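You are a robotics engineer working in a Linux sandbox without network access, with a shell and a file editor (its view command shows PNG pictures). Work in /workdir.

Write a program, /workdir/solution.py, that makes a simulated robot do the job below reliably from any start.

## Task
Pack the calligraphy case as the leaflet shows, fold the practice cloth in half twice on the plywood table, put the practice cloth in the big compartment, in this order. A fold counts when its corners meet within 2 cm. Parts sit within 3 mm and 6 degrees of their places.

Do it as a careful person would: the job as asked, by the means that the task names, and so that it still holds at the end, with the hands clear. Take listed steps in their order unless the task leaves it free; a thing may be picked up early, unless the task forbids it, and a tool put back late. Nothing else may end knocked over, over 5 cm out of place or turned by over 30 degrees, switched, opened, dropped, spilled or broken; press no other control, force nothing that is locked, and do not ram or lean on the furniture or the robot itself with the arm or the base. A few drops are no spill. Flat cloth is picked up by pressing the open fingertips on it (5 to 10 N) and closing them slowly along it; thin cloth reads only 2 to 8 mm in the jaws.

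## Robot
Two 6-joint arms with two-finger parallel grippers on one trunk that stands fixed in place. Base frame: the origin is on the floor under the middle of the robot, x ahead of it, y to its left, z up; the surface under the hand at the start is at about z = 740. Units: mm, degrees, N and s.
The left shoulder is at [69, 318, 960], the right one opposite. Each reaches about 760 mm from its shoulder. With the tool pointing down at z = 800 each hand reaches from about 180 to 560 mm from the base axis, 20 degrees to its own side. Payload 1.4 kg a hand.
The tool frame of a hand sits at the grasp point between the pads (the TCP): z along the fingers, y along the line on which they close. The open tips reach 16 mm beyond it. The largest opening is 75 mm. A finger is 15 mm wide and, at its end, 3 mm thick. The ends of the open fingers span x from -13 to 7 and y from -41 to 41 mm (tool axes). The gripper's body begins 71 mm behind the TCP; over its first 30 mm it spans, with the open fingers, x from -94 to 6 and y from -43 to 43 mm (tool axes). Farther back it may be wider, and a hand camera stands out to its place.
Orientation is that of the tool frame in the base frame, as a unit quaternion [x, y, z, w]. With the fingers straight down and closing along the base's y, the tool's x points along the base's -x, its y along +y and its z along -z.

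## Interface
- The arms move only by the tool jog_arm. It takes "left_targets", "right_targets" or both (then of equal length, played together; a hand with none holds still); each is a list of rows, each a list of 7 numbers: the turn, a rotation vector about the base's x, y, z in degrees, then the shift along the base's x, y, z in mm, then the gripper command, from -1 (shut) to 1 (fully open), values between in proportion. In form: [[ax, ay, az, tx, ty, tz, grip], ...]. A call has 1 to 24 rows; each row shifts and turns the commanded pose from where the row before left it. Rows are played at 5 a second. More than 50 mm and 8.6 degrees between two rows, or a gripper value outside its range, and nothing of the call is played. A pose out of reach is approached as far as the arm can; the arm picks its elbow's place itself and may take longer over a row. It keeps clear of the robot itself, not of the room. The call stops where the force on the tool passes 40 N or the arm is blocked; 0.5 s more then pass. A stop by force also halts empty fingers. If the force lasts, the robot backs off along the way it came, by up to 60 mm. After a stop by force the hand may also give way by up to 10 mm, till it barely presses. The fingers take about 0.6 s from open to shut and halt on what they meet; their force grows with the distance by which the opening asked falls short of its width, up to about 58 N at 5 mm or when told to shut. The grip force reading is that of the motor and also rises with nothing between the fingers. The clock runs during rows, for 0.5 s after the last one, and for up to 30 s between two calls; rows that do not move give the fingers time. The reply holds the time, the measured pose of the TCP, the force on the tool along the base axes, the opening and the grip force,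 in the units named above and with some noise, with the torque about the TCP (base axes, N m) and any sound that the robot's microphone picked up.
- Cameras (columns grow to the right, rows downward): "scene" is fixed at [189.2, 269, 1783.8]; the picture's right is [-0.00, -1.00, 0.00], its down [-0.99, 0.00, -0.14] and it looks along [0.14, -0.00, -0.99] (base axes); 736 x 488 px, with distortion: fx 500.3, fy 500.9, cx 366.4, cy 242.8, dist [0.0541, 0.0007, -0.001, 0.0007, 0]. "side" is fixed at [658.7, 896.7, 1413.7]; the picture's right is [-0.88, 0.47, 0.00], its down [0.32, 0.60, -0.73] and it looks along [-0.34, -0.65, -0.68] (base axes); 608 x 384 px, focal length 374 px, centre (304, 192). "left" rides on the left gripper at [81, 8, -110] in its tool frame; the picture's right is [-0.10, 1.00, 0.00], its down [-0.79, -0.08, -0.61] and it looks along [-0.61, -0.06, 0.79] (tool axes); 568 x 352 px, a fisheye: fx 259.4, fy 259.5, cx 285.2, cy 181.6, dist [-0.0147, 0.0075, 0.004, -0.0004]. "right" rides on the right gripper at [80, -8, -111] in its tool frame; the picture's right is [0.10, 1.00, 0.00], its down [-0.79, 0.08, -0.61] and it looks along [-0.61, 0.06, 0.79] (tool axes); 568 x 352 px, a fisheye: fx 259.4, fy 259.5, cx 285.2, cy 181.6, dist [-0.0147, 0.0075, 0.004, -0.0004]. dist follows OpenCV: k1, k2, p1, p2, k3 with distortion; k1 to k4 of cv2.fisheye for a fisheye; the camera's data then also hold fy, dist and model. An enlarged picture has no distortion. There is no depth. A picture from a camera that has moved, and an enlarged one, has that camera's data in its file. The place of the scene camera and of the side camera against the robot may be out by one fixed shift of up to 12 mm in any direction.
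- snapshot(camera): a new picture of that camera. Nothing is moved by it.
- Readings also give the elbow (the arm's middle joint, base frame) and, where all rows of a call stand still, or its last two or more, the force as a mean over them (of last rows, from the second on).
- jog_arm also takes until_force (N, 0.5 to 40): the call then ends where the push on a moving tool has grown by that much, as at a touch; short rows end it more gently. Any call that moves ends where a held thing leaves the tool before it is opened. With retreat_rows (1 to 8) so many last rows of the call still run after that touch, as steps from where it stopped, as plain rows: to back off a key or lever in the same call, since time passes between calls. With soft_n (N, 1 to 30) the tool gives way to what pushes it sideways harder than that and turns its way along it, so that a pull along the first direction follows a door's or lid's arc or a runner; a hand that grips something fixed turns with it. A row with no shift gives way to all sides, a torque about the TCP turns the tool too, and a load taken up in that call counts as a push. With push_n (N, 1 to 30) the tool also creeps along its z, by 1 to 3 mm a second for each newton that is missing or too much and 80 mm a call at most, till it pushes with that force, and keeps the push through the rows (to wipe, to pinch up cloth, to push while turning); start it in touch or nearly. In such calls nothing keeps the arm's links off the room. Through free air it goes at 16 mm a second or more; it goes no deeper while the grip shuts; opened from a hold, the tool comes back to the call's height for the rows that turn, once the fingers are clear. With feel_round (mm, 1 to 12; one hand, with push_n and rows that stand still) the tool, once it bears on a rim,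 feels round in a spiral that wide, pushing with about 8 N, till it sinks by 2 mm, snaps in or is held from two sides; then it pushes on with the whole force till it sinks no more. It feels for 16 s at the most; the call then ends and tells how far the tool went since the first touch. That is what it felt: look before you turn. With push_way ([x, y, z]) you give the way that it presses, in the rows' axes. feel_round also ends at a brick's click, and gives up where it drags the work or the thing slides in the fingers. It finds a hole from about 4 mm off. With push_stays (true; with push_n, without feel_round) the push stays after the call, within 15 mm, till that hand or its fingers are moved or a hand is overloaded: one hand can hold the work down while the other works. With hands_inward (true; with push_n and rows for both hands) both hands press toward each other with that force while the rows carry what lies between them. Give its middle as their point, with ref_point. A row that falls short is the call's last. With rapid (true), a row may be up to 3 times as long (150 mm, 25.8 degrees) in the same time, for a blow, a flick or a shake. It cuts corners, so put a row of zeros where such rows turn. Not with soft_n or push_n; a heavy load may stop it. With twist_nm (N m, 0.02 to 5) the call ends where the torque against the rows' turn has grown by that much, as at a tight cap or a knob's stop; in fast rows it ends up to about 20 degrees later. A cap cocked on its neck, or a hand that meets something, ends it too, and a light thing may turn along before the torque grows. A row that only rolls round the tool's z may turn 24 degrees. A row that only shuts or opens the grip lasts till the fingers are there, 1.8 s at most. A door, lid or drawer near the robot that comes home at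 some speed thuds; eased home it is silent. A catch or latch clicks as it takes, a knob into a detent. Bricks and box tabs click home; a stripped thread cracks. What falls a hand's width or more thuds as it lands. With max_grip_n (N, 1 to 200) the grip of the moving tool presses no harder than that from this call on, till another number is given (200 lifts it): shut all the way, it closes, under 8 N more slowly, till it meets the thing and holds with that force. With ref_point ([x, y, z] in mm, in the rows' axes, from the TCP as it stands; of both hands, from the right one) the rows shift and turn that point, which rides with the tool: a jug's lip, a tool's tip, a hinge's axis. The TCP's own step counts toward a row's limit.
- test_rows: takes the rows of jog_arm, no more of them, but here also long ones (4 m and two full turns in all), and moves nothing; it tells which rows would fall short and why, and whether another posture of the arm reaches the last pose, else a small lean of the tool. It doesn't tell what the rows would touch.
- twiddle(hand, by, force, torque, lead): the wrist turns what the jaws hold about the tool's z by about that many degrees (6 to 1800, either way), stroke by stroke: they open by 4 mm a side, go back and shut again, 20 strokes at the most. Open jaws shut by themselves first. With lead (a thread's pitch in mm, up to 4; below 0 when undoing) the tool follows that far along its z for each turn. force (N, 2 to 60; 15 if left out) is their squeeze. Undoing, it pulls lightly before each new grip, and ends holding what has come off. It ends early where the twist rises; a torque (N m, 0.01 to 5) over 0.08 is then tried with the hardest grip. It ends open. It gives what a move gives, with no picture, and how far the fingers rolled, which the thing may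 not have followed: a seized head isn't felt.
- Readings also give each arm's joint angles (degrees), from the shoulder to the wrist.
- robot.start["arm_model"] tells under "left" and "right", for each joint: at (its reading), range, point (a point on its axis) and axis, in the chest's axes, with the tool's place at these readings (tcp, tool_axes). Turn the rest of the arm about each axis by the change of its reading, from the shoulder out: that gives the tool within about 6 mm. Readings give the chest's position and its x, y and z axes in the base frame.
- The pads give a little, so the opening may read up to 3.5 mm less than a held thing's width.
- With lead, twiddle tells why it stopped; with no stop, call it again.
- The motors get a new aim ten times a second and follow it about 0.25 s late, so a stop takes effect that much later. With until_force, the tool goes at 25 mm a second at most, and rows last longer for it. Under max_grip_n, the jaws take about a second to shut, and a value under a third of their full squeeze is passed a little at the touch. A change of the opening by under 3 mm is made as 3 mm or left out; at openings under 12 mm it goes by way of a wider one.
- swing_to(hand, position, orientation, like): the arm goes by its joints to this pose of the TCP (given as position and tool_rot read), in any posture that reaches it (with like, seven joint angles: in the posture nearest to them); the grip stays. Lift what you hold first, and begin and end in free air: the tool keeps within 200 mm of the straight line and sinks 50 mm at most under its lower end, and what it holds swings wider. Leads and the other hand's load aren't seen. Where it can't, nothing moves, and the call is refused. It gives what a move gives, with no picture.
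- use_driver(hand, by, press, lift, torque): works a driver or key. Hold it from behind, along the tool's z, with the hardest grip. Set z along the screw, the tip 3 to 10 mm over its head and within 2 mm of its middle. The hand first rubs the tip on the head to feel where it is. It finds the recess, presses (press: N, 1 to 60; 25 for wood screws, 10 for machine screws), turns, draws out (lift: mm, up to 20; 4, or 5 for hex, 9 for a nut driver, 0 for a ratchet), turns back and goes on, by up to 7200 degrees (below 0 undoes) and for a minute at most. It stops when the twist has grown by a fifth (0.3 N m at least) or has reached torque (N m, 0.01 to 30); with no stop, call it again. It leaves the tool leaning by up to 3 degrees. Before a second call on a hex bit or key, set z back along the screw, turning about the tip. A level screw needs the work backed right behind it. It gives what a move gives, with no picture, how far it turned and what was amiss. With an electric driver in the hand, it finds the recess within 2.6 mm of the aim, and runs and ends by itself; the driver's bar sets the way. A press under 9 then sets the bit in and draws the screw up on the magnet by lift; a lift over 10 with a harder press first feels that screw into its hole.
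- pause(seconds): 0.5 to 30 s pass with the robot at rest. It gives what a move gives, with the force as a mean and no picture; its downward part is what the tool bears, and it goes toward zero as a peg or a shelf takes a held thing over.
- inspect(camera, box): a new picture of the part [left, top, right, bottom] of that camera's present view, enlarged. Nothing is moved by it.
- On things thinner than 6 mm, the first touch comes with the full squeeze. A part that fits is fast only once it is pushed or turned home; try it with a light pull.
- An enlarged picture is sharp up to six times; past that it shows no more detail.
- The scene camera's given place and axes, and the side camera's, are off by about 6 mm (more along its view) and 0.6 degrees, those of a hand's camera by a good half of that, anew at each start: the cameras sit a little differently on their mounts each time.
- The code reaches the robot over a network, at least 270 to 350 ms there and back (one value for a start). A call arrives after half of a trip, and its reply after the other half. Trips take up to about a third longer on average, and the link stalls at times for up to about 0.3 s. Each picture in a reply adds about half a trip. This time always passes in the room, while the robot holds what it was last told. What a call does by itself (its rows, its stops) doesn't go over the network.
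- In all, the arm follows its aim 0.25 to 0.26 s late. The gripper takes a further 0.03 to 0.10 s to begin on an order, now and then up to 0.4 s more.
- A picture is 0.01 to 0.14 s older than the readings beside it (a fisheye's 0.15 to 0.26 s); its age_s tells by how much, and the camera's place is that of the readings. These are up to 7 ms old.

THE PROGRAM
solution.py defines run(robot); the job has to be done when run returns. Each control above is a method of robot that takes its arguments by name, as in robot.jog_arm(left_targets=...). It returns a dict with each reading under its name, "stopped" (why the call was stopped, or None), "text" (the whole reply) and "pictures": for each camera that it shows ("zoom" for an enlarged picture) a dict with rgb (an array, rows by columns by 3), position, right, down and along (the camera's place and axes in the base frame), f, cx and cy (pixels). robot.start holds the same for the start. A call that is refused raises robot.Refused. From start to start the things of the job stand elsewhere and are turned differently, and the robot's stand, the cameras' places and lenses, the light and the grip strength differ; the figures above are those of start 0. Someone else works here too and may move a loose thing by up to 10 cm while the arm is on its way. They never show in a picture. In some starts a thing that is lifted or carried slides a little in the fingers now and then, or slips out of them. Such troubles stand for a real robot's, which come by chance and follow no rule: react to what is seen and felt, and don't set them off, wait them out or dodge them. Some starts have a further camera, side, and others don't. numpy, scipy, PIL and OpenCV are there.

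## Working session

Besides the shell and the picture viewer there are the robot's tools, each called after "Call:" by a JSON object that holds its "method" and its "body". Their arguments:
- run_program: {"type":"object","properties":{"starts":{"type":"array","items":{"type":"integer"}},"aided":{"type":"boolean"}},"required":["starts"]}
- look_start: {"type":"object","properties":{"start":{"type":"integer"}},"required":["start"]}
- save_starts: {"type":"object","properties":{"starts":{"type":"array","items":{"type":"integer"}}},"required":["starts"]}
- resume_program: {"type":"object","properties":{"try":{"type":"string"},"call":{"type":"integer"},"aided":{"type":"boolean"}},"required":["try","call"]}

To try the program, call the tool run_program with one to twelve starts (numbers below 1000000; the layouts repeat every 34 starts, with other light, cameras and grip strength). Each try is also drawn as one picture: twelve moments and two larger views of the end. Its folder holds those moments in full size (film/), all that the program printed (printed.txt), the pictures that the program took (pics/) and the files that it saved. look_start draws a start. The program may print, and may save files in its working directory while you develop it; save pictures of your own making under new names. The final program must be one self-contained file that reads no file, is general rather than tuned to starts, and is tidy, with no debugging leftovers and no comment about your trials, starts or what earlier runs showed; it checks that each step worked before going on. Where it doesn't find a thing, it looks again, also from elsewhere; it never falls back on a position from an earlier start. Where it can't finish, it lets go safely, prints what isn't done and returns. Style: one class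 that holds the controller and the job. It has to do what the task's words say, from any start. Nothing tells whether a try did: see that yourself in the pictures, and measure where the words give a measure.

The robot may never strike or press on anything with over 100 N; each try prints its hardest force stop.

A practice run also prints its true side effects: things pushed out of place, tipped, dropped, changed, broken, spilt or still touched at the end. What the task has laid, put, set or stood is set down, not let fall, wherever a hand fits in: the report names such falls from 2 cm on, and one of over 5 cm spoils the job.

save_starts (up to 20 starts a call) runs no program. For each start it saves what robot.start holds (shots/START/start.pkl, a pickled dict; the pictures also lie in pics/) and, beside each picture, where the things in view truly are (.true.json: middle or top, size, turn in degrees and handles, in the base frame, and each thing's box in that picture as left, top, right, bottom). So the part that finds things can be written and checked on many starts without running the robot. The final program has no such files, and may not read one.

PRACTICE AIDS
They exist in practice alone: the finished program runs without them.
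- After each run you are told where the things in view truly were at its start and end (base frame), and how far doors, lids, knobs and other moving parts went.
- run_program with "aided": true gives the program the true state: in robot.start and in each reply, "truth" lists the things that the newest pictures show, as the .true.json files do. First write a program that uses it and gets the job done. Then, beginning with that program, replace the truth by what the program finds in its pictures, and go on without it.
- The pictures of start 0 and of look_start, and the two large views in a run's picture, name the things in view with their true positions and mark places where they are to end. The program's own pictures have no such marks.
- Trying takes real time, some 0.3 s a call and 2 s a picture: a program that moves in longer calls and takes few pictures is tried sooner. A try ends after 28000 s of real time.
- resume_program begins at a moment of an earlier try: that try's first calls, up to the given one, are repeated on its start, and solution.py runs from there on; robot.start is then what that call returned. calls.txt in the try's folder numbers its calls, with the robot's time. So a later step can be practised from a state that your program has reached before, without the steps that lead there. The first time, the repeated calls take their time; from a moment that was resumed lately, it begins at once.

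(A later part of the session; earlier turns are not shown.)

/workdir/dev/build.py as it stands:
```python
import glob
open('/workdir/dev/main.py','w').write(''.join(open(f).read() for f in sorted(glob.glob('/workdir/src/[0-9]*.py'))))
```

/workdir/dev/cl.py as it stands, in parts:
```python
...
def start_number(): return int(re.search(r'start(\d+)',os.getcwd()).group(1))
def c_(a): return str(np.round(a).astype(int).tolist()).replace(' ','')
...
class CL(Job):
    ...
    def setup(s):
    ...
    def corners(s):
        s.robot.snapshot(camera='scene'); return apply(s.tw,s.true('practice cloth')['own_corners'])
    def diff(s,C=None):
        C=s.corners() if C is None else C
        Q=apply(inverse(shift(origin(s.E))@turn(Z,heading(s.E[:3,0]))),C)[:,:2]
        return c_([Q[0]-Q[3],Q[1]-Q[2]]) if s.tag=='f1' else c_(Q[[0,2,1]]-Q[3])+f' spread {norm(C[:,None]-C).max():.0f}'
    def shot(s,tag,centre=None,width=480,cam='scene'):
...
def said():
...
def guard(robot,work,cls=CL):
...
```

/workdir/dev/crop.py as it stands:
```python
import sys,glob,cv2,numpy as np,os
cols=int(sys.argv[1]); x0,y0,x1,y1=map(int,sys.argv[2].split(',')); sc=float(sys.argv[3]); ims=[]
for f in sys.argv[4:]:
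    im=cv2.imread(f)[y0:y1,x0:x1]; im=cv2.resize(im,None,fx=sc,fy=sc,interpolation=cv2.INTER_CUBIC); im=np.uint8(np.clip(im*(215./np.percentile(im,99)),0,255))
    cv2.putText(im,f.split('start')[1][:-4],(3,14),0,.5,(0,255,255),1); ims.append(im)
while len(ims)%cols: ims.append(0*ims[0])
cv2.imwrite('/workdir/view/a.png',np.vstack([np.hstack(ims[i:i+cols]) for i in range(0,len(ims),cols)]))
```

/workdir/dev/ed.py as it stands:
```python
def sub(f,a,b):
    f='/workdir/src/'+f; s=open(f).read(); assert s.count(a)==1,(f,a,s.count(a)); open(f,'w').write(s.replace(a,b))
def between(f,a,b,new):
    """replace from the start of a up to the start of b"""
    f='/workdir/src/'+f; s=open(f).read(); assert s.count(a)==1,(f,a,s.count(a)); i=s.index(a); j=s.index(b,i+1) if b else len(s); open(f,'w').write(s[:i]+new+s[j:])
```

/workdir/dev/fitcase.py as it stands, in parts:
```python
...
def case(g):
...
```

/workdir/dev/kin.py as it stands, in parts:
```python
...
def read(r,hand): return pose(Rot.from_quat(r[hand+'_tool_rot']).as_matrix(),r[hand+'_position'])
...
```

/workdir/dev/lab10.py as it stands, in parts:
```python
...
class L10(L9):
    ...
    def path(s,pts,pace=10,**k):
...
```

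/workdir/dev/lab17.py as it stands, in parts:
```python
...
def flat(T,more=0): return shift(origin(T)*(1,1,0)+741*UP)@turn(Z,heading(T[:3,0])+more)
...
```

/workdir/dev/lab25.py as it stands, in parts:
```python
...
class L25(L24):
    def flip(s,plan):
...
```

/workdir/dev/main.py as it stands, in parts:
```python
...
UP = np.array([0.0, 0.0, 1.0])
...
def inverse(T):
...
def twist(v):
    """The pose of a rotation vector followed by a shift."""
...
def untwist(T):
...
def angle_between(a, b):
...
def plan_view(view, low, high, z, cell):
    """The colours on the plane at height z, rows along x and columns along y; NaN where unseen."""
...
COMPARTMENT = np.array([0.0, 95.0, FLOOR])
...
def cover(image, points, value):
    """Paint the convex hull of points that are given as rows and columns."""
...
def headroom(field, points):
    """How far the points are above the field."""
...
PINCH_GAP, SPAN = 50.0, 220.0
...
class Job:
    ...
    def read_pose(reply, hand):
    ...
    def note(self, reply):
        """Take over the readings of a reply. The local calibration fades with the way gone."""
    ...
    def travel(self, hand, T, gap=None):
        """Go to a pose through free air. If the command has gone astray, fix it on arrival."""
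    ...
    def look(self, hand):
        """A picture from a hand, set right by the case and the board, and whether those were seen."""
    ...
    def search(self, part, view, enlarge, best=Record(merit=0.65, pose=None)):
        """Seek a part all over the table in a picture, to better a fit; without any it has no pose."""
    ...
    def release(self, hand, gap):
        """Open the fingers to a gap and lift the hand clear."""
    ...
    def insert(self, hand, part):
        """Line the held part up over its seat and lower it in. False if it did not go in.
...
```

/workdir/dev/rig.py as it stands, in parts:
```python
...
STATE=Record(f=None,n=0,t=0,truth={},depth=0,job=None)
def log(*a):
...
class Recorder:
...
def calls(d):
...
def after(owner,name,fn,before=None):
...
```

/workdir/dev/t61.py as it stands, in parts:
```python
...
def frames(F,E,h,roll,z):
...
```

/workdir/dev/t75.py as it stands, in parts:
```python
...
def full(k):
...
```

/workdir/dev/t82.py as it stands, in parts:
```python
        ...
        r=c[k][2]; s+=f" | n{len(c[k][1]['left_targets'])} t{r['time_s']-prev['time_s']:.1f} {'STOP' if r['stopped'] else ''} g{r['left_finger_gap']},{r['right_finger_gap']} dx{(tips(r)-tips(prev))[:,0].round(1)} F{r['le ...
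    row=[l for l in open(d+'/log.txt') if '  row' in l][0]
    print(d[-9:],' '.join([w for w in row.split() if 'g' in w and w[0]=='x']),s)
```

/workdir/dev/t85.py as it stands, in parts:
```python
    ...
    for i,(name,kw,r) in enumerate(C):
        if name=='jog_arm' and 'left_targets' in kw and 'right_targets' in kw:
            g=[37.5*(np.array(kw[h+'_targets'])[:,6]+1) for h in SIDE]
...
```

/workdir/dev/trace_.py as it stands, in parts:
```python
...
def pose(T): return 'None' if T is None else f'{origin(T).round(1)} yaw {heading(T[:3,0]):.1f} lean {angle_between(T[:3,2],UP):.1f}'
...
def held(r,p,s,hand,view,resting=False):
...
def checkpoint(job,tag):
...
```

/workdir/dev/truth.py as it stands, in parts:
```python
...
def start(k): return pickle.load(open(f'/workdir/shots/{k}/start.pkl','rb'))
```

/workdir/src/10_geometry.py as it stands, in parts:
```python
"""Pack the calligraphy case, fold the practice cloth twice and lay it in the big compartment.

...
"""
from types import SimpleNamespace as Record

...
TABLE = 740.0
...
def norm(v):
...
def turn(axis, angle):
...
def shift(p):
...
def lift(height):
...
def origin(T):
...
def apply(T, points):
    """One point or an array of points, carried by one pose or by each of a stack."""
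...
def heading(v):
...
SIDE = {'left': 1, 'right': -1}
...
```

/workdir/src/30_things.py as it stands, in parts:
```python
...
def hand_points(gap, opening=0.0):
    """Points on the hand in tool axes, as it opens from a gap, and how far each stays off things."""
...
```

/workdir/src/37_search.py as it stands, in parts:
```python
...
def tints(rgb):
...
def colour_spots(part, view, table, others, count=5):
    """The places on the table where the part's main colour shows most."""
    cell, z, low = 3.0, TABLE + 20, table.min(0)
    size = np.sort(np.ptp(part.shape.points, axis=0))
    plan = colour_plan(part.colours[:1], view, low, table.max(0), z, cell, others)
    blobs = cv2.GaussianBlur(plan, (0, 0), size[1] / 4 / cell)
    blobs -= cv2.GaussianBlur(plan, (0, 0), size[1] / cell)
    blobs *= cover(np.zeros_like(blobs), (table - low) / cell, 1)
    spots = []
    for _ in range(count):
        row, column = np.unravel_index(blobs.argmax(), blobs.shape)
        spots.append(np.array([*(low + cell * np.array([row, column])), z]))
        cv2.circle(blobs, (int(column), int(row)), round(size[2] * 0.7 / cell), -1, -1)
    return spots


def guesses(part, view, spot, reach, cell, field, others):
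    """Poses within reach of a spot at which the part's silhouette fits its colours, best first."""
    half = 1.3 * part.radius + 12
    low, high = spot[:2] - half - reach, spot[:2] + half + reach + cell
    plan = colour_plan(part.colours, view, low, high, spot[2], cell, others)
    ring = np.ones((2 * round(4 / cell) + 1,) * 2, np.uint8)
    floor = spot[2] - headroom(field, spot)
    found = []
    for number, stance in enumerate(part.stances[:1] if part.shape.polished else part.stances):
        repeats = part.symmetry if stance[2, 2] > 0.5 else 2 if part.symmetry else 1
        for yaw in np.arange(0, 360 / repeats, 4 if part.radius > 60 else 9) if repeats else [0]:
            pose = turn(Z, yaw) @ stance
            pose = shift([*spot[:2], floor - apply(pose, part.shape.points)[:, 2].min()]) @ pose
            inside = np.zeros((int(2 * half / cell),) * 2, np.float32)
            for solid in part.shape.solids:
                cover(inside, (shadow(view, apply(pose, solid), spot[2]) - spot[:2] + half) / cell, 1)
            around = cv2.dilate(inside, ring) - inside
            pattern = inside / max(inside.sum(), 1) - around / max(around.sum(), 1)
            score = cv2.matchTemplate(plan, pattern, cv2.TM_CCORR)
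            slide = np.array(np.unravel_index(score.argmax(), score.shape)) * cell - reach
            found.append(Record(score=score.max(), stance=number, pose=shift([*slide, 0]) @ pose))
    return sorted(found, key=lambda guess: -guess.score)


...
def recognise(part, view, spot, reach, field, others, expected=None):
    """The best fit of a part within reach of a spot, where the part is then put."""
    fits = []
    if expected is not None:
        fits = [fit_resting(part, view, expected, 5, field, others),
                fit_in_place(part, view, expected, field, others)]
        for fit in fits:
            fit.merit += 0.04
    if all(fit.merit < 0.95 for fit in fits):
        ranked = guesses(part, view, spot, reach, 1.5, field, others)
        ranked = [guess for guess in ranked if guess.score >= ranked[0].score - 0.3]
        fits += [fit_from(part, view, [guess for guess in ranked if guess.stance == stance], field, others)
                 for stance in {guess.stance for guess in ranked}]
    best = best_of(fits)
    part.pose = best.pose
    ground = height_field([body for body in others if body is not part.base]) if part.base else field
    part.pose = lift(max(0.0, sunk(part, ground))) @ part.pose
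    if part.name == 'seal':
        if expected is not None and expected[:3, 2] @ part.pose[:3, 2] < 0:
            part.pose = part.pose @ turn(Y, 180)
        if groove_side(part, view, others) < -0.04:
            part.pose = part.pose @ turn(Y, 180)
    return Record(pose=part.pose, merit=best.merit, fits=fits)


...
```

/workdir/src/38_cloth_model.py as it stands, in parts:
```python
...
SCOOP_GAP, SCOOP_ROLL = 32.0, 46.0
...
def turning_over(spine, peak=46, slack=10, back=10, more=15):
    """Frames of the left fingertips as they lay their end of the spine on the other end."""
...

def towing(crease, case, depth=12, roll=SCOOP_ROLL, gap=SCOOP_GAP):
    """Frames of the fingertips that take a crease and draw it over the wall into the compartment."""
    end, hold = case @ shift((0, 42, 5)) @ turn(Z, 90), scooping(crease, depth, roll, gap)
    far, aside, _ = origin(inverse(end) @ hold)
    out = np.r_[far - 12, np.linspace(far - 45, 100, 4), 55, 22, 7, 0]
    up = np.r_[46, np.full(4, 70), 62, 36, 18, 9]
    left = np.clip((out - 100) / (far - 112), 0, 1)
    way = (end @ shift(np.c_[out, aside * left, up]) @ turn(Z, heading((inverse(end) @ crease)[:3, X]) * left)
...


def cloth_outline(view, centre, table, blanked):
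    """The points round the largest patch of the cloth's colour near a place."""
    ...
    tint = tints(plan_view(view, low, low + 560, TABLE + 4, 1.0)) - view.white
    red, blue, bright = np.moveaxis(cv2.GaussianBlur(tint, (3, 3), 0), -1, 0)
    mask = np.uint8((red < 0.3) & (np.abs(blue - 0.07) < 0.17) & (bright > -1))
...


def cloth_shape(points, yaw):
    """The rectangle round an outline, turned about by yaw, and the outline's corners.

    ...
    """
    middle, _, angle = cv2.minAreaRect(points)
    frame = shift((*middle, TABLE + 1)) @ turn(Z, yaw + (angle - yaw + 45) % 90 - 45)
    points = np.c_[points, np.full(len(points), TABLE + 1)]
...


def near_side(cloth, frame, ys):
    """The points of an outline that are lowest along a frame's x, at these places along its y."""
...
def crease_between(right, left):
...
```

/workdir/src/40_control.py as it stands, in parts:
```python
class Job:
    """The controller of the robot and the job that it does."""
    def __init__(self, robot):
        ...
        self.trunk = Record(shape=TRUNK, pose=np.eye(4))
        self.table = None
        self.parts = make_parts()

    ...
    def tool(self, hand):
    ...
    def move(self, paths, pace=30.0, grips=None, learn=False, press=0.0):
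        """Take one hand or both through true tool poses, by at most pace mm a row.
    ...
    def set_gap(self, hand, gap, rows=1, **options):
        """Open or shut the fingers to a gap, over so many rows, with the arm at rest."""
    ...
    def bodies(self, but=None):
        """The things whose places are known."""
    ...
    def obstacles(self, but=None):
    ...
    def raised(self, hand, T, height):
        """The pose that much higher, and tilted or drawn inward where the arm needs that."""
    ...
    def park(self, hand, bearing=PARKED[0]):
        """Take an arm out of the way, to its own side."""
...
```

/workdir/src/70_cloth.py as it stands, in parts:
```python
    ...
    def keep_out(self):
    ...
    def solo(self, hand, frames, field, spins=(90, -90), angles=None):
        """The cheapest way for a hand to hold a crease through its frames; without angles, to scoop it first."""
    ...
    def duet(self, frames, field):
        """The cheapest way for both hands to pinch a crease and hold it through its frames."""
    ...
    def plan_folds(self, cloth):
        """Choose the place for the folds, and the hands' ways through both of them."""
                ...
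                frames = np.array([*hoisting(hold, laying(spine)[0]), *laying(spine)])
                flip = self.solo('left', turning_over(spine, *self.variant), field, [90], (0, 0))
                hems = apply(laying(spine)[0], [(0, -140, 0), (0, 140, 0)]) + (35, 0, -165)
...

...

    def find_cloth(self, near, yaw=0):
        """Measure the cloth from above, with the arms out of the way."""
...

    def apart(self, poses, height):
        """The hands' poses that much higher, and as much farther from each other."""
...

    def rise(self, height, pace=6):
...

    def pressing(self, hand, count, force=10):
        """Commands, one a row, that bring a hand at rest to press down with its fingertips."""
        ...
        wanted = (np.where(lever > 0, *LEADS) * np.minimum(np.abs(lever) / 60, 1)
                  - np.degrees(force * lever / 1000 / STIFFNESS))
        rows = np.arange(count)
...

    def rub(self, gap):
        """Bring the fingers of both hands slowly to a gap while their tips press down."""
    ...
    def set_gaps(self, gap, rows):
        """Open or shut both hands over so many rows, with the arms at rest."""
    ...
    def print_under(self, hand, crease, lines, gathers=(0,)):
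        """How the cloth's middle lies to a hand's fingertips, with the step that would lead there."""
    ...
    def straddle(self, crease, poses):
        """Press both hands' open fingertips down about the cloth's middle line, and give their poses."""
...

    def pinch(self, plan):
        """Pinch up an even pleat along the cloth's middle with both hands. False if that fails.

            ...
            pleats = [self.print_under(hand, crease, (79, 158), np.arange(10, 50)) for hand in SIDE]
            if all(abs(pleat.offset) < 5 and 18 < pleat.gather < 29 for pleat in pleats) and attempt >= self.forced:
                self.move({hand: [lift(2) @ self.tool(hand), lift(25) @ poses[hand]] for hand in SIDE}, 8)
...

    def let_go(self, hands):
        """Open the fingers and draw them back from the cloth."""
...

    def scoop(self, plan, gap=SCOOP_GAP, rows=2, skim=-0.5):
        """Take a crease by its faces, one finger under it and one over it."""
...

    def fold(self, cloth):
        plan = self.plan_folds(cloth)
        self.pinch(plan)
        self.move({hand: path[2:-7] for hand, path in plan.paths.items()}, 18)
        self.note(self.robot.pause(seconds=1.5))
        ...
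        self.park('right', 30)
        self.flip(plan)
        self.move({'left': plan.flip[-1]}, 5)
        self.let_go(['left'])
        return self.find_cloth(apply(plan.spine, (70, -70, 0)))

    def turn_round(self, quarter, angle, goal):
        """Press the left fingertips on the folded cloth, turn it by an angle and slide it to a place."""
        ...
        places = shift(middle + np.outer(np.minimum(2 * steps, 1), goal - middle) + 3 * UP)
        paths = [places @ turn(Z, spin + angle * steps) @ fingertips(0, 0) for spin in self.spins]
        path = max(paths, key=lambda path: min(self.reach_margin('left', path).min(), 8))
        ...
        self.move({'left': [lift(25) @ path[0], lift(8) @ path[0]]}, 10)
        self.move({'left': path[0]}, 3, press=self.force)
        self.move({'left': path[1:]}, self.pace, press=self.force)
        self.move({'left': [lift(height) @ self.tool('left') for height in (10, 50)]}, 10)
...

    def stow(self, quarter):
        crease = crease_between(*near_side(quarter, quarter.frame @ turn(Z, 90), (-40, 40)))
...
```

```bash
cd /workdir; cat > /tmp/e2.py <<'EOF'
import sys; sys.path.insert(0,'/workdir/dev')
from ed import *
sub('37_search.py',"""    blobs *= cover(np.zeros_like(blobs), (table - low) / cell, 1)
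""","""    blobs *= cv2.erode(cover(np.zeros_like(blobs), (table - low) / cell, 1), np.ones((13, 13)),
                       borderValue=0)
""")
sub('37_search.py',"def guesses(part, view, spot, reach, cell, field, others):",'''def likely_stances(part, expected):
    """A paperweight looks much the same on its side, so it is taken to rest as it did, or upright."""
    if not part.shape.polished:
        return part.stances
    was = 0 if expected is None else np.abs(np.array(part.stances)[:, 2, :3] @ expected[2, :3]).argmax()
    return [part.stances[k] for k in ((0,), (1, 0), (2,))[was]]


def guesses(part, view, spot, reach, cell, field, others, expected=None):''')
sub('37_search.py',"enumerate(part.stances[:1] if part.shape.polished else part.stances)","enumerate(likely_stances(part, expected))")
sub('37_search.py',"guesses(part, view, spot, reach, 1.5, field, others)","guesses(part, view, spot, reach, 1.5, field, others, expected)")

# cloth: constants instead of lab attributes
sub('70_cloth.py',"turning_over(spine, *self.variant)","turning_over(spine)")
sub('70_cloth.py'," and attempt >= self.forced:"," or attempt == 2:")
sub('70_cloth.py',"""        self.flip(plan)
        self.move({'left': plan.flip[-1]}, 5)
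""","""        self.flip(plan)
        self.move({'left': plan.flip[-1]}, 5)
""")
sub('70_cloth.py',"    def fold(self, cloth):","""    def flip(self, plan):
        self.move({'left': plan.flip[:-1]}, 12)

    def fold(self, cloth):""")
sub('70_cloth.py',"for spin in self.spins]","for spin in (-90, -75, -105, -120, -60, -135)]")
sub('70_cloth.py',"3, press=self.force)","3, press=5)")
sub('70_cloth.py',"self.pace, press=self.force)","24, press=5)")
between('70_cloth.py',"    def stow(self, quarter):",None,'''    def stow(self):
        """Turn the folded cloth's thick crease toward the case, and draw it in by that."""
        goal = origin(self.cloth.frame).copy()
        goal[Y] = self.case.pose[Y, 3] + 395
        self.turn_round(self.cloth, 180, goal)
        for _ in range(6):
            crease = crease_between(*near_side(self.cloth, self.cloth.frame @ turn(Z, 90), (-40, 40)))
            plan = self.solo('right', towing(crease, self.case.pose), self.keep_out())
            if 2.4 < self.scoop(plan) < 5.5:
                break
            self.set_gap('right', SCOOP_GAP, 3)
            back = shift(-30 * crease[:3, X]) @ lift(3) @ self.tool('right')
            self.move({'right': [back, self.raised('right', back, 70)]}, 10)
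            self.find_cloth()
        self.move({'right': [lift(2) @ self.tool('right'), *plan.path[1:]]}, 8)
        self.let_go(['right'])
        self.find_cloth(apply(self.case.pose, COMPARTMENT))
''')
between('70_cloth.py',"    def find_cloth(","    def apart(",'''    def find_cloth(self, near=None):
        """Measure the cloth from above, with the arms out of the way."""
        for hand in SIDE:
            self.park(hand, 50)
        inside = near is not None and near[Y] < apply(self.case.pose, (0, 188, 0))[Y]
        blanked = [self.leaflet, *self.bodies(self.case if inside else None)]
        if near is None:
            near = origin(cloth_shape(cloth_outline(self.scene_view(), self.table, blanked)).frame)
        self.cloth = cloth_shape(cloth_outline(self.scene_view(near, 700), self.table, blanked))
        return self.cloth

''')
between('38_cloth_model.py',"def cloth_outline(","    red, blue, bright",'''def cloth_outline(view, table, blanked):
    """The points round the largest patch of the cloth's colour on the table."""
    low = table.min(0)
    tint = tints(plan_view(view, low, table.max(0), TABLE + 4, 1.0)) - view.white
''')
sub('38_cloth_model.py',"def cloth_shape(points, yaw):\n    \"\"\"The rectangle round an outline, turned about by yaw, and","def cloth_shape(points):\n    \"\"\"The rectangle round an outline, and")
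sub('38_cloth_model.py',"turn(Z, yaw + (angle - yaw + 45) % 90 - 45)","turn(Z, (angle + 45) % 90 - 45)")
sub('38_cloth_model.py',"depth=12, roll","depth=6, roll")
sub('40_control.py',"        self.table = None\n","        self.table = self.cloth = None\n")
open('/workdir/src/90_run.py','w').write('''
    # ------------------------------------------------------------------------------- the whole job

    def withdraw(self):
        """Set down whatever a hand still holds, open both and take them clear."""
        for hand, arm in self.arms.items():
            if arm.grip < 1 and arm.gap < 60:
                points = hand_points(arm.gap)[0]
                if arm.held:
                    points = np.vstack([points, apply(arm.hold, arm.held.skin)])
                room = headroom(self.obstacles(arm.held), apply(self.tool(hand), points)).min()
                if arm.held or arm.grip < -0.9:
                    self.move({hand: self.raised(hand, self.tool(hand), -max(room - 1, 0))}, 8)
                    self.release(hand, min(arm.gap + 16, 75))
        for hand in SIDE:
            self.park(hand, 50)

    def do(self):
        """Work through the steps; where one fails, let go and tell what is left."""
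        steps = [('find the case and the parts', self.prepare),
                 *((f'pack the {part.name}', partial(self.pack, part)) for part in self.parts),
                 ('fold the cloth twice', lambda: self.fold(self.find_cloth())),
                 ('put the cloth in the big compartment', self.stow)]
        try:
            while steps:
                steps[0][1]()
                steps.pop(0)
        except (RuntimeError, self.robot.Refused) as trouble:
            print(f'Stopped: {trouble}. Not done: {", ".join(name for name, _ in steps)}.')
        self.withdraw()


def run(robot):
    Job(robot).do()
''')
sub('10_geometry.py',"from types import","from functools import partial\nfrom types import")
EOF
python /tmp/e2.py && python dev/build.py && cat > dev/sol_full.py <<'EOF'
import sys; sys.path.insert(0,'/workdir/dev')
from full_ import *
EOF
cat > dev/full_.py <<'EOF'
"""dev only: the whole job, traced; works aided or not"""
from cl import *
import rig
BUDGET=1000
_get=Recorder.__getattr__
def limited(s,name):
    if STATE.n>BUDGET: raise KeyboardInterrupt('budget')
    return _get(s,name)
Recorder.__getattr__=limited
class Traced(Job):
    shots=0; tag=''
    def hand_view(s,hand):
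        v=Job.hand_view(s,hand); STATE.view=v; return v
    def pack(s,part):
        checkpoint(s,'p%d'%[p is part for p in s.parts].index(True)); Job.pack(s,part)
        if part is s.parts[-1]: checkpoint(s,'packed')
    def scene_view(s,*a):
        v=Job.scene_view(s,*a); STATE.scene=v; return v
    def find_cloth(s,*a,**k):
        c=Job.find_cloth(s,*a,**k); cv2.imwrite(f'x{s.shots:02d}_cloth.png',STATE.scene.picture['rgb'][:,:,::-1]); s.shots+=1
        t=[x for x in (STATE.truth or []) if x['name']=='practice cloth']; txt=''
        if t: C=np.array(t[0]['own_corners']); txt=c_((C[[0,2,1]]-C[3])[:,:2])+f' spread {norm(C[:,None]-C).max():.0f}'
        log('## cloth size',c_(c.size),'at',c_(origin(c.frame)[:2]),'%.0f'%heading(c.frame[:3,0]),txt); return c
after(Job,'pinch',lambda r,s,plan:log('## pinch',r,said(),[s.arms[h].gap for h in SIDE]))
after(Job,'scoop',lambda r,s,plan:log('## scoop',r))
def run(robot):
    j=STATE.job=Traced(Recorder(robot))
    try: j.do()
    except BaseException as e: log(traceback.format_exc()); print('CRASH',repr(e)[:200],'at call',STATE.n)
    log('## end')
EOF
python - <<'EOF'
import sys; sys.path.insert(0,'/workdir/dev')
import full_
from full_ import *
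import pickle
# offline check of the whole-table cloth search on saved starts
import glob
for k in (0,3,16,18,26,33):
    f=glob.glob(f'/workdir/shots/{k}/start.pkl')
    print(k,f)
EOF
cat dev/t100.py
```

```text
0 ['/workdir/shots/0/start.pkl']
3 ['/workdir/shots/3/start.pkl']
16 ['/workdir/shots/16/start.pkl']
18 ['/workdir/shots/18/start.pkl']
26 ['/workdir/shots/26/start.pkl']
33 ['/workdir/shots/33/start.pkl']
"""survey on saved zooms: nearest saved zoom stands in for the inspect call"""
from trace_ import *
import trace_
from world import world,NAME
trace_.save=lambda *a,**k:None
STATE.f=open('/dev/null','w')
for d in sys.argv[1:]:
    j=Job(Replay(d)); 
    for hand in SIDE: j.swing(hand, forward(hand, PARKED * [SIDE[hand], 1, 1, 1, 1, 1]))
    whole=j.find_furniture(); C=j.robot.c; zs=[]; lens=j.robot.start['pictures']['scene']
    for c in C[j.robot.k+1:]:
        if c[0]!='inspect': break
        p=unpack(c[2])['pictures']['zoom']; zs.append(make_view(p,j.overhead,inverse(camera_pose(lens))@camera_pose(p),j.whites['scene']))
    def sv(centre=None,width=None):
        return min(zs,key=lambda v:norm(project(v,centre)-np.array(v.picture['rgb'].shape[1::-1])/2))
    j.scene_view=sv; T={ (x['name'],tuple(x['centre'])):x for c in C[:j.robot.k+1] if not isinstance(c[2],str) for x in (c[2].get('truth') or []) if 'centre' in x}.values()
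    b=[x for x in T if x['name']=='calligraphy parts board']; off=origin(j.board.pose)[:2]-b[0]['centre'][:2] if b else 0
    t0=time.process_time(); out=[]
    for p in j.parts:
        j.search(p,whole,True); tr=[x for x in T if x['name'] in NAME and j.parts[NAME[x['name']]].name==p.name]
        if p.pose is None: out.append(p.name+' NONE'); continue
        if not tr: continue
        x=min(tr,key=lambda x:norm(origin(p.pose)-x['centre'])); e=origin(p.pose)-x['centre']-np.r_[off,0]; ln=angle_between(p.pose[:3,2],UP)
        if norm(e)>3.5 or (abs(ln-x['tilt'])>4 and 'brush' not in p.name): out.append(f"{p.name} {e.round()} lean {ln:.0f}/{x['tilt']}")
    print(d[-11:],round(time.process_time()-t0),out,flush=True)
```

```bash
mkdir -p /workdir/model && cd /workdir/model && cat > cm.py <<'EOF'
"""dev only: my own rough cloth model, to compare hand paths offline"""
import os; os.environ['OMP_NUM_THREADS']=os.environ['OPENBLAS_NUM_THREADS']='1'
import sys,time,numpy as np,mujoco,cv2
sys.path.insert(0,'/workdir/dev')
from main import turn,shift,lift,apply,origin,inverse,twist,untwist,norm,X,Y,Z,UP
np.set_printoptions(precision=1,suppress=True,linewidth=200)
NX,NY,H=21,17,17.14
def idx(i,j): return i*NY+j
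class Cloth:
    def __init__(s,young=3e4,mu=.6,mu_t=.5,mass=.025,rad=.9,dt=.002,air=1.5,it=20):
        s.held={h:[idx(i,j) for i in (9,10,11) for j in js] for h,js in (('left',(14,15)),('right',(1,2)))}
        xml=f'''<mujoco><option timestep="{dt}" solver="CG" iterations="{it}" tolerance="1e-6" integrator="Euler" jacobian="sparse"/><size memory="100M"/>
<worldbody><geom type="plane" size="2 2 .1" friction="{mu_t}" priority="1" solref=".006 1"/>
<flexcomp name="c" type="grid" count="{NX} {NY} 1" spacing="{H/1e3} {H/1e3} .01" pos="0 0 {rad/1e3}" dim="2" mass="{mass}" radius="{rad/1e3}">
<contact selfcollide="auto" internal="false" friction="{mu}" solref=".005 1" solimp=".95 .99 .0005" condim="3"/><edge equality="true" solref=".004 1" solimp=".95 .99 .001"/>
<elasticity young="{young}" poisson="0" thickness="1e-3" elastic2d="bend"/></flexcomp>
{''.join(f'<body name="m{k}" mocap="true"><site name="m{k}"/></body>' for k in range(12))}</worldbody>
<equality>{''.join(f'<connect body1="c_{v}" body2="m{k}" anchor="0 0 0" active="false" solref=".006 1"/>' for k,v in enumerate(s.held['left']+s.held['right']))}</equality></mujoco>'''
        s.m=m=mujoco.MjModel.from_xml_string(xml); s.d=mujoco.MjData(m); m.dof_damping[:]=air*mass/NX/NY
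        s.eq=[k for k in range(m.neq) if m.eq_type[k]==mujoco.mjtEq.mjEQ_CONNECT]; m.eq_data[s.eq,:6]=0
        mujoco.mj_forward(m,s.d); s.T={}; s.local={}; s.film=[]
    def P(s): return s.d.flexvert_xpos.reshape(NX,NY,3)*1e3
    def corners(s): P=s.P(); return np.array([P[0,-1],P[0,0],P[-1,0],P[-1,-1]])
    def slot(s,h): return slice(0,6) if h=='left' else slice(6,12)
    def grab(s,h,T):
        s.T[h]=T; s.local[h]=apply(inverse(T),s.P().reshape(-1,3)[s.held[h]]); s.d.eq_active[s.eq[s.slot(h)]]=1; s.put(h,T)
    def put(s,h,T): s.d.mocap_pos[s.slot(h)]=apply(T,s.local[h])/1e3
    def free(s,h): s.d.eq_active[s.eq[s.slot(h)]]=0; s.T.pop(h)
    def wait(s,t): mujoco.mj_step(s.m,s.d,int(t/s.m.opt.timestep))
    def go(s,paths,speed,keep=False):
        n=len(next(iter(paths.values())))
        for k in range(n):
            v={h:(untwist(p[k]@inverse(s.T[h]))[:3],origin(p[k]-s.T[h])) for h,p in paths.items()}
            steps=max(1,int(max(max(norm(b),5*norm(a)) for a,b in v.values())/speed/s.m.opt.timestep/2))
            for f in np.arange(1,steps+1)/steps:
                for h,(a,b) in v.items():
                    T=twist(np.r_[a*f,0,0,0])@s.T[h]; T[:3,3]=origin(s.T[h])+b*f; s.put(h,T)
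                mujoco.mj_step(s.m,s.d,2)
            for h in paths: s.T[h]=paths[h][k]
            if keep: s.film.append(s.P().copy())
    def state(s): return s.d.qpos.copy(),s.d.eq_active.copy(),s.d.mocap_pos.copy(),dict(s.T),dict(s.local)
    def load(s,st):
        mujoco.mj_resetData(s.m,s.d); s.d.qpos[:],s.d.eq_active[:],s.d.mocap_pos[:]=st[:3]; s.T,s.local=dict(st[3]),dict(st[4]); mujoco.mj_forward(s.m,s.d); s.film=[]
def draw(P,az=0,el=90,size=300,centre=(85,0,20),scale=.8):
    R=(turn(X,-(90-el))@turn(Z,90+az))[:3,:3]; Q=(P-centre)@R.T; im=np.full((size,size,3),(120,170,200),np.uint8); tri=[]
    for i in range(NX-1):
        for j in range(NY-1):
            for t in (((i,j),(i+1,j),(i+1,j+1)),((i,j),(i+1,j+1),(i,j+1))):
                q=np.array([Q[a] for a in t]); n=np.cross(q[1]-q[0],q[2]-q[0]); n/=norm(n); base=np.array((220,220,220) if i<10 else (140,220,140))*(1 if n[2]>0 else .8)
                tri.append((q[:,2].mean(),q,base*(.45+.55*abs(n@(.3,.3,.9)))))
    for _,q,c in sorted(tri,key=lambda t:t[0]): cv2.fillConvexPoly(im,np.int32((q[:,:2]*(scale,-scale)+size/2)*16),c.tolist(),cv2.LINE_AA,4)
    return im
def sheet(rows,f='/workdir/view/a.png'):
    w=max(map(len,rows)); cv2.imwrite(f,np.vstack([np.hstack(r+[0*r[0]]*(w-len(r))) for r in rows]))
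def fold_one(c,rng=None,keep=False):
    off=lambda h:shift((0,110 if h=='left' else -110,0))
    for h in ('left','right'): c.grab(h,off(h)@lift(1.))
    start={h:c.local[h].copy() for h in c.local}
    for f in np.linspace(0,1,60):
        for h in c.local:
            a=np.radians(86*f); L=start[h].copy(); L[:,0]*=np.cos(a); L[2:4,2]+=H*np.sin(a); c.local[h]=L; c.put(h,c.T[h])
        c.wait(.01)
    go=lambda F,v:c.go({h:np.array(F)@off(h) for h in ('left','right')},v,keep)
    go([lift(186.)],120); go([lift(176.)@turn(Y,-40)],120); c.wait(1.5)
    out,up=(250,195,160,95,42,25,0),(166,150,128,75,24,8,5)
    go(shift(np.c_[np.array(out)-250.,np.zeros(7),np.array(up)+1])@turn(Y,-40),70); c.free('right'); c.wait(.6)
    c.d.qpos[0::3]+=.25; c.d.mocap_pos[:,0]+=.25; c.T['left']=shift((250,0,0))@c.T['left']; mujoco.mj_forward(c.m,c.d)
EOF
cat > t1.py <<'EOF'
from cm import *
import pickle
c=Cloth(young=float(sys.argv[1])); t=time.time(); fold_one(c,keep=True); print(time.time()-t,c.d.time,c.d.ncon,c.corners())
pickle.dump(c.state(),open(f's{sys.argv[1]}.pkl','wb'))
sheet([[draw(P,60,30,centre=(P[10,8,0]+60,0,60)) for P in c.film[1::2]]+[draw(c.P(),60,30),draw(c.P())]],f'/workdir/view/m{sys.argv[1]}.png')
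EOF
(timeout 400 python t1.py 3e4 & timeout 400 python t1.py 2e5; wait)
```

```text
60.21463203430176 7.563999999999389 50 [[  72.6  137.8    0.8]
 [  72.2 -136.4    0.7]
 [ 414.2 -136.5    0.9]
 [ 414.9  136.6    0.7]]
68.09995174407959 7.4319999999994035 50 [[  73.5  136.4    0.7]
 [  73.6 -137.8    0.3]
 [ 415.1 -136.2    1.6]
 [ 415.1  136.6    0.9]]WARNING: Nan, Inf or huge value in QACC at DOF 640. The simulation is unstable. Time = 2.8040.

WARNING: Nan, Inf or huge value in QACC at DOF 320. The simulation is unstable. Time = 2.9360.
```

```bash
cd /workdir; cat > dev/t102.py <<'EOF'
from rig import *
import glob,re
for d in sorted(glob.glob('/workdir/runs/04[4-7]_start*')):
    L=open(d+'/log.txt').read(); m=re.search(r'f1 pinch \w+ (\S+) (\S+)',L)
    if not m: continue
    C=[c for c in calls(d) if c[0]=='jog_arm' and not isinstance(c[2],str)]
    k=[i for i,c in enumerate(C) if 'right_targets' in c[1] and 'left_targets' in c[1] and abs(c[1]['right_targets'][-1][6]-(21/37.5-1))<1e-3][0]
    out=[]
    for h in ('left','right'):
        T=[Job.read_pose(C[i][2],h) for i in range(k-2,k+3)]; tip=np.array([apply(t,16*UP) for t in T]); dd=(tip[1:]-tip[1])[1:]
        out.append(f"{'' if h=='left' else 'tilt %2.0f'%angle_between(T[1][:3,2],-UP)} dx{dd[:,0].round(0).astype(int)} dz{dd[:,2].round(1)} F{np.round(C[k][2][h+'_contact_force'])[[0,2]].astype(int)}")
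    print(d[14:].replace('_start','_').ljust(8),m[1].ljust(9),out[0].ljust(44),'|',m[2].ljust(10),out[1],'STOP' if any(C[i][2]['stopped'] for i in range(k-1,k+3)) else '')
EOF
cd dev; python t102.py
```

```text
044_3    x-3.0g0(0.58)  dx[2 1 1] dz[-0.1  3.9  4.4] F[-4 14]       | x-2.5g0(0.40) tilt 12 dx[-2 -2 -2] dz[-0.4  5.   5.3] F[ 2 13] 
044_47   x-5.5g0(0.69)  dx[-3 -4 -3] dz[-0.3  3.2  4.6] F[ 1 13]    | x2.0g0(0.32) tilt 20 dx[-2  1 -1] dz[-0.5  5.3  5.8] F[ 5 14] 
044_51   x-7.5g0(0.65)  dx[0 2 2] dz[-0.   5.1  5.2] F[-2 14]       | x1.0g0(0.46) tilt 10 dx[-1 -1  0] dz[-0.4  4.3  4.5] F[ 0 13] 
044_61   x-1.0g0(0.63)  dx[-1  1 -1] dz[-0.2  4.   3.8] F[-2 14]    | x2.5g0(0.41) tilt 10 dx[-3 -3 -4] dz[-0.4  3.   3.2] F[ 0 13] 
044_65   x-3.5g0(0.64)  dx[1 3 4] dz[-0.2  3.9  4. ] F[ 0 14]       | x0.5g0(0.32) tilt 28 dx[-3 -2 -2] dz[-0.7  8.7  8.9] F[-4 12] 
044_7    x-10.0g0(0.55)  dx[-2 -1 -1] dz[-0.   3.6  4.9] F[ 0 15]    | x9.0g0(0.34) tilt 20 dx[-1  0  0] dz[-0.2  4.3  4.7] F[ 1 12] 
044_8    x-4.5g0(0.51)  dx[1 0 0] dz[0.3 3.2 3.4] F[ 2 14]          | x3.0g0(0.45) tilt 14 dx[-3 -2 -2] dz[-0.4  6.7  6.9] F[ 2 13] 
044_9    x-4.5g0(0.66)  dx[1 0 2] dz[-0.   2.5  4.6] F[-4 14]       | x2.0g0(0.47) tilt 10 dx[-2 -2 -2] dz[-0.1  3.   3.1] F[-1 13] 
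045_129  x-1.5g0(0.64)  dx[ 1 -1 -2] dz[-0.4  3.6  4. ] F[-5 13]    | x-0.5g0(0.37) tilt 15 dx[-4 -2 -3] dz[-0.2  2.5  3.2] F[ 4 15] 
045_130  x-6.5g0(0.71)  dx[-1  0  0] dz[-0.3  4.   4.2] F[ 1 14]    | x3.0g0(0.28) tilt 36 dx[1 1 0] dz[-0.6  2.7  2.7] F[ 0 14] 
045_3    x-3.0g0(0.60)  dx[-1 -2 -3] dz[-0.3  3.4  3.6] F[ 2 13]    | x1.0g0(0.37) tilt 18 dx[-1 -1 -1] dz[-0.2  3.9  4.2] F[ 4 13] 
045_41   x-8.0g0(0.46)  dx[1 2 3] dz[-0.3  2.9  3.3] F[ 3 14]       | x9.0g0(0.40) tilt 20 dx[-2 -1 -1] dz[-0.5  8.2  8.4] F[-4 12] 
045_42   x-1.0g0(0.60)  dx[1 0 1] dz[-0.3  3.2  3.9] F[-5 15]       | x0.5g0(0.39) tilt 19 dx[-2 -2 -1] dz[-0.3  4.9  7.9] F[ 4 13] 
045_81   x-5.5g0(0.66)  dx[ 1 -1 -1] dz[-0.1  2.7  3.5] F[-1 13]    | x-0.5g0(0.36) tilt 21 dx[-3 -2 -2] dz[-0.5  5.5  6.1] F[ 3 13] 
045_85   x-18.0g0(0.69)  dx[-1  0  0] dz[-0.3  4.8  4.9] F[-1 15]    | x1.0g0(0.35) tilt 15 dx[-2 -2 -2] dz[-0.3  3.3  3.6] F[ 0 14] 
045_9    x-7.5g0(0.67)  dx[ 0 -2 -2] dz[-0.4  3.1  3.2] F[-3 14]    | x2.0g0(0.45) tilt 14 dx[-3 -3 -3] dz[-0.3  2.4  2.6] F[ 3 14] 
046_111  x-1.5g22   dx[1 2 2] dz[-0.1  3.6  3.8] F[ 1 13]       | x2.5g22    tilt 14 dx[ 0 -2 -2] dz[-0.4  2.1  2.3] F[ 0 14] 
046_149  x-1.5g22   dx[0 0 1] dz[-0.2  3.7  4.5] F[-4 14]       | x4.0g25    tilt 25 dx[-2  2  2] dz[-0.8 11.7 12.6] F[-2 12] 
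046_187  x-2.5g23   dx[ 0 -1 -1] dz[-0.3  4.3  4.6] F[-1 14]    | x2.5g22    tilt 15 dx[-2 -1 -1] dz[-0.4  4.5  4.7] F[ 1 13] 
046_231  x-1.0g22   dx[0 1 2] dz[-0.1  4.3  5.4] F[ 2 14]       | x3.5g23    tilt 15 dx[-1  0  0] dz[0.  6.2 7.2] F[-4 11] 
046_266  x-1.5g23   dx[0 1 1] dz[-0.1  4.5  4.9] F[ 2 14]       | x2.0g23    tilt 36 dx[0 1 1] dz[-0.2  3.1  3.1] F[-1 14] 
046_3    x1.5g26    dx[1 1 0] dz[-0.   3.4  3.6] F[-1 13]       | x2.0g23    tilt 17 dx[-2 -1 -1] dz[-0.2  3.6  4.6] F[ 0 13] 
046_41   x-1.5g23   dx[0 2 2] dz[-0.2  3.   3.1] F[ 1 14]       | x2.5g21    tilt 20 dx[-3 -1 -1] dz[-0.4  4.   4.2] F[ 4 14] 
047_105  x-2.0g23   dx[-1  0 -2] dz[-0.1  3.2  3.6] F[ 4 15]    | x-13.0g36  tilt 18 dx[-3 -3 -2] dz[-0.5  4.7  5.4] F[ 4 13] 
047_17   x0.5g25    dx[ 1  1 -2] dz[-0.1  4.2  4.5] F[-2 14]    | x-9.0g32   tilt 15 dx[1 1 1] dz[-0.3  3.4  3.9] F[-2 12] 
047_3    x-2.5g22   dx[-1 -3 -3] dz[0.  3.4 3.7] F[ 1 15]       | x2.5g22    tilt 17 dx[-3 -4 -4] dz[-0.6  5.3  5.5] F[-1 13] 
047_37   x-3.0g23   dx[ 0  0 -2] dz[-0.2  2.8  3.3] F[-1 14]    | x2.0g23    tilt 17 dx[-1 -1 -1] dz[-0.   4.1  5. ] F[ 2 13] 
047_43   x0.5g24    dx[3 1 2] dz[-0.3  2.9  3.8] F[-2 15]       | x-6.5g31   tilt 14 dx[-2 -2 -2] dz[-0.3  2.4  2.8] F[-1 14] 
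047_71   x-2.5g22   dx[-1 -2 -2] dz[-0.3  3.2  3.7] F[-5 15]    | x1.0g23    tilt 17 dx[-1  0  0] dz[-0.5  3.5  4.1] F[-3 12] 
047_77   x-2.0g22   dx[ 1  1 -1] dz[-0.3  3.1  3.3] F[ 0 14]    | x2.5g22    tilt 14 dx[-3 -3 -2] dz[-0.3  1.9  4.4] F[-2 14] 
```

```bash
cd /workdir; python dev/crop.py 3 150,90,450,300 1.6 runs/047_start105/x01_f1row.png runs/047_start17/x01_f1row.png runs/047_start43/x01_f1row.png runs/047_start3/x01_f1row.png runs/047_start3/x03_f1row.png runs/047_start3/x02_f1row.png runs/047_start105/x03_f1row.png runs/047_start17/x03_f1row.png runs/047_start43/x03_f1row.png; ls runs/047_start105 | tr '\n' ' '; grep -n "aim" runs/047_start105/log.txt | head -3
```

```text
calls.pkl calls.txt film film.png log.txt pics printed.txt solution.py x00_f1row.png x01_f1row.png x02_f1row.png x03_f1row.png x04_f1row.png x05_f1row.png x06_f1row.png x07_f1row.png x08_f1row.png x09_f1row.png x10_f1row.png x11_f1row.png x12_f1row.png x13_f1row.png x14_f1row.png x15_f1row.png x16_flip.png x17_flip.png x18_flip.png x19_flip.png x20_flip.png x21_flip.png x22_f2.png 
```

View /workdir/view/a.png

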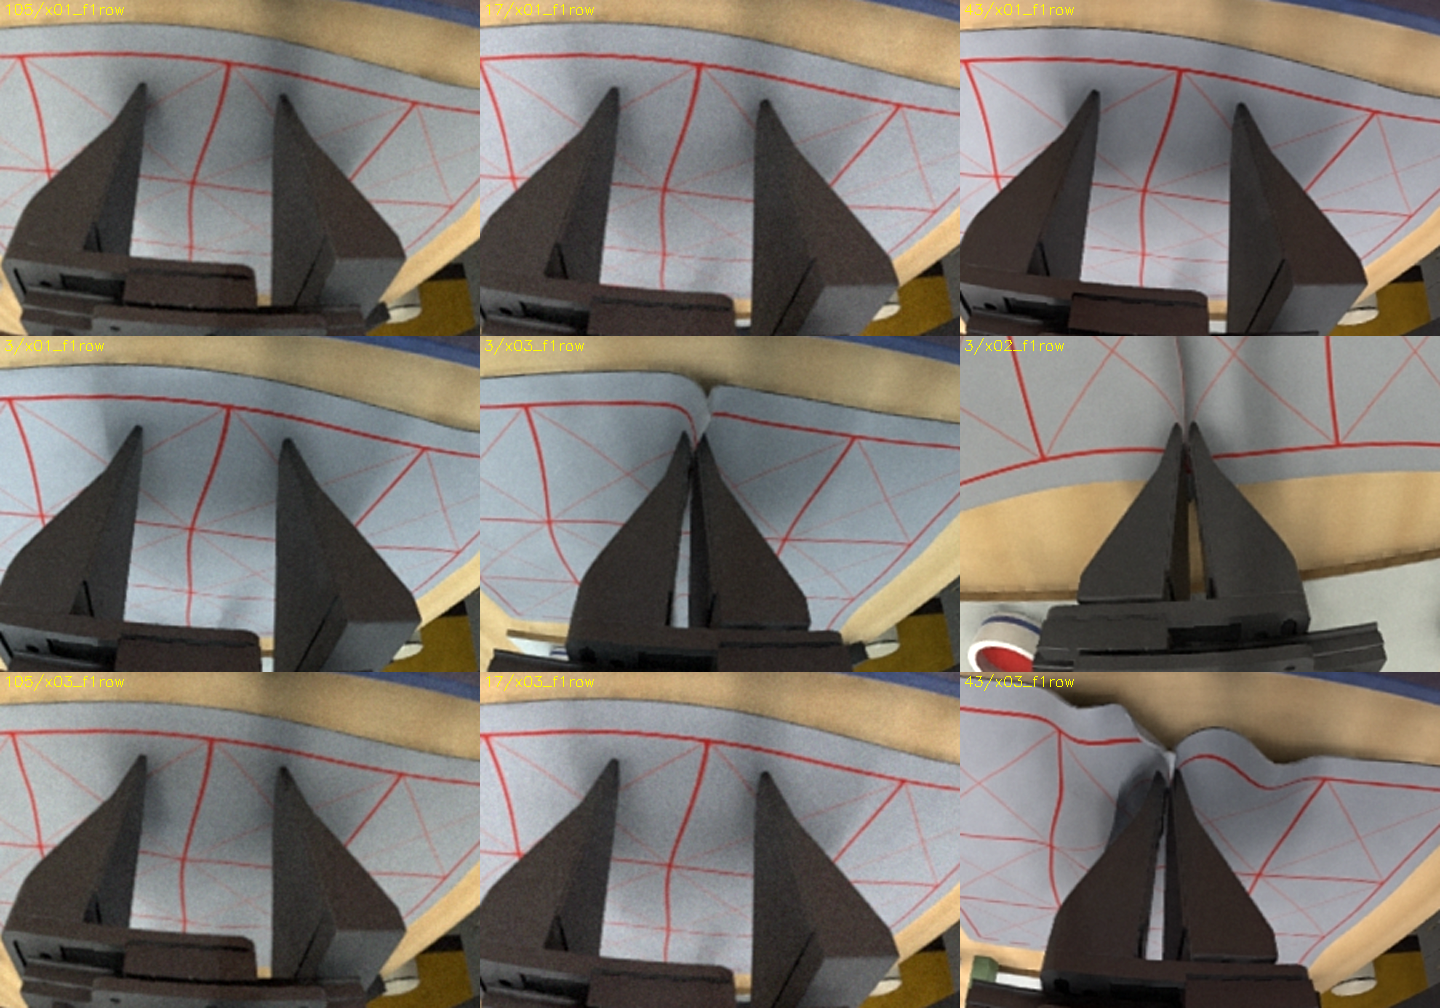

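```bash
cd /workdir; rm -rf model; cat > /tmp/e3.py <<'EOF'
import sys; sys.path.insert(0,'/workdir/dev')
from ed import *
between('70_cloth.py',"    def pinch(self, plan):","    def let_go(",'''    def hover(self, poses):
        """Bring both open hands to just above their poses."""
        for hand, T in self.apart(poses, 80).items():
            self.travel(hand, T, PINCH_GAP)
            self.look(hand)
        self.move({hand: [self.raised(hand, T, 40), lift(20) @ T] for hand, T in poses.items()}, 10, learn=True)

    def pinch(self, plan):
        """Pinch up an even pleat along the cloth's middle with both hands. False if that fails.

        The fingers stop pressing before they shut, or the pleat would snap through and draw in cloth.
        """
        crease, poses = plan.frames[0], {hand: path[0] for hand, path in plan.paths.items()}
        self.hover(poses)
        poses = self.straddle(crease, poses)
        self.rub(self.stop_gap)
        self.rise(1.5, 4)
        self.set_gaps(0, 1)
        pleats = [self.print_under(hand, crease, (79, 158), np.arange(10, 50)) for hand in SIDE]
        if self.keep and all(abs(pleat.offset) < 5 and 18 < pleat.gather < 29 for pleat in pleats):
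            self.move({hand: [lift(2) @ self.tool(hand), lift(25) @ poses[hand]] for hand in SIDE}, 8)
            return True
        self.set_gaps(PINCH_GAP, 3)
        self.rise(40, 10)
        return False

    def smooth(self, crease):
        """Press both hands on one half of the cloth and draw it away from the middle till all is flat."""
        field, sides = self.keep_out(), (1, -1) if crease[X, 3] < 400 else (-1, 1)
        for side in sides:
            plan = self.duet(crease @ shift(np.outer((55, 90, 125), (side, 0, 0))), field)
            if np.isfinite(plan.cost):
                self.hover({hand: path[0] for hand, path in plan.paths.items()})
                self.move({hand: path[0] for hand, path in plan.paths.items()}, 4, press=5)
                self.move({hand: path[1:] for hand, path in plan.paths.items()}, 10, press=5)
                self.rise(30, 10)
                return

''')
sub('70_cloth.py',"def pressing(self, hand, count, force=10):","def pressing(self, hand, count):")
sub('70_cloth.py',"np.degrees(force * lever / 1000","np.degrees(self.force * lever / 1000")
between('70_cloth.py',"    def fold(self, cloth):","        self.move({hand: path[2:-7]",'''    force, stop_gap, keep = 10, 21, True

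    def fold(self, cloth):
        for _ in range(5):
            plan = self.plan_folds(cloth)
            if self.pinch(plan):
                break
            self.smooth(plan.frames[0])
            cloth = self.find_cloth()
        else:
            raise RuntimeError('the cloth could not be pinched up evenly')
''')
EOF
python /tmp/e3.py && python dev/build.py && cat > dev/lab26.py <<'EOF'
from cl import *
FLIPS={'A':((46,10),12,0),'R':((46,10),12,1),'L':((28,10),12,0),'F':((62,10),40,0),'G':((46,10),40,0)}
class L26(CL):
    def rel(s,S): return apply(inverse(S),s.corners())
    def flip_way(s,S,shape): return s.solo('left',turning_over(S,*shape),s.keep_out(),[90],(0,0)).path
    def pinches(s,variants):
        for k in range(8):
            c=s.find_cloth(); plan=s.plan_folds(c); s.keep=k>=len(variants)-1; s.force,s.stop_gap=variants[k%len(variants)]
            ok=s.pinch(plan); m=said().split()[-2:]
            log('##',f'P {s.force}/{s.stop_gap}',c_(c.size),c_(origin(c.frame)[:2]),' '.join(x.split('(')[0] for x in m),ok)
            if ok: return plan
            s.smooth(plan.frames[0])
    def lay(s,plan):
        s.E=plan.spine
        s.move({hand: path[2:-7] for hand, path in plan.paths.items()}, 18); s.note(s.robot.pause(seconds=1.5))
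        s.move({hand: path[-7:] for hand, path in plan.paths.items()}, 8); s.let_go(['right']); s.park('right',30)
    def flips(s,plan,names):
        S=plan.spine; home=plan.paths['left'][-1]
        for n in names:
            shape,pace,back=FLIPS[n]; way=s.flip_way(S,shape); A=s.rel(S)
            if back: s.move({'left':way[:8]+way[6:5:-1]},pace); s.move({'left':way[7:-1]},pace)
            else: s.move({'left':way[:-1]},pace)
            s.move({'left':way[-1]},5); C=s.rel(S); s.shot(n,origin(S)+(90,-20,0),400)
            log('##',n,'pre',c_(A[[0,3],:2]),c_(A[1,:2]-A[2,:2]),'post',c_((C[[0,3,1]]-C[2])[:,:2]),'spread %.0f'%norm(C[:,None]-C).max())
            way=s.flip_way(S,(46,10)); s.move({'left':way[-2::-1]+[lift(4)@shift((-6,14,0))@home]},12); s.move({'left':home},6)
def work(j):
    j.setup(); n=start_number(); k=n//34+n%34
    V=[(10,21),(5,21),(10,26),(5,26)]; plan=j.pinches(V[k%4:]+V[:k%4]); j.lay(plan)
    F='ARLFG'; j.flips(plan,F[k%5:]+F[:k%5])
def run(robot): guard(robot,work,L26)
EOF
cat > solution.py <<'EOF'
import sys; sys.path.insert(0,'/workdir/dev')
from lab26 import *
EOF
python -c "import solution"
```

```text
(no output)
```

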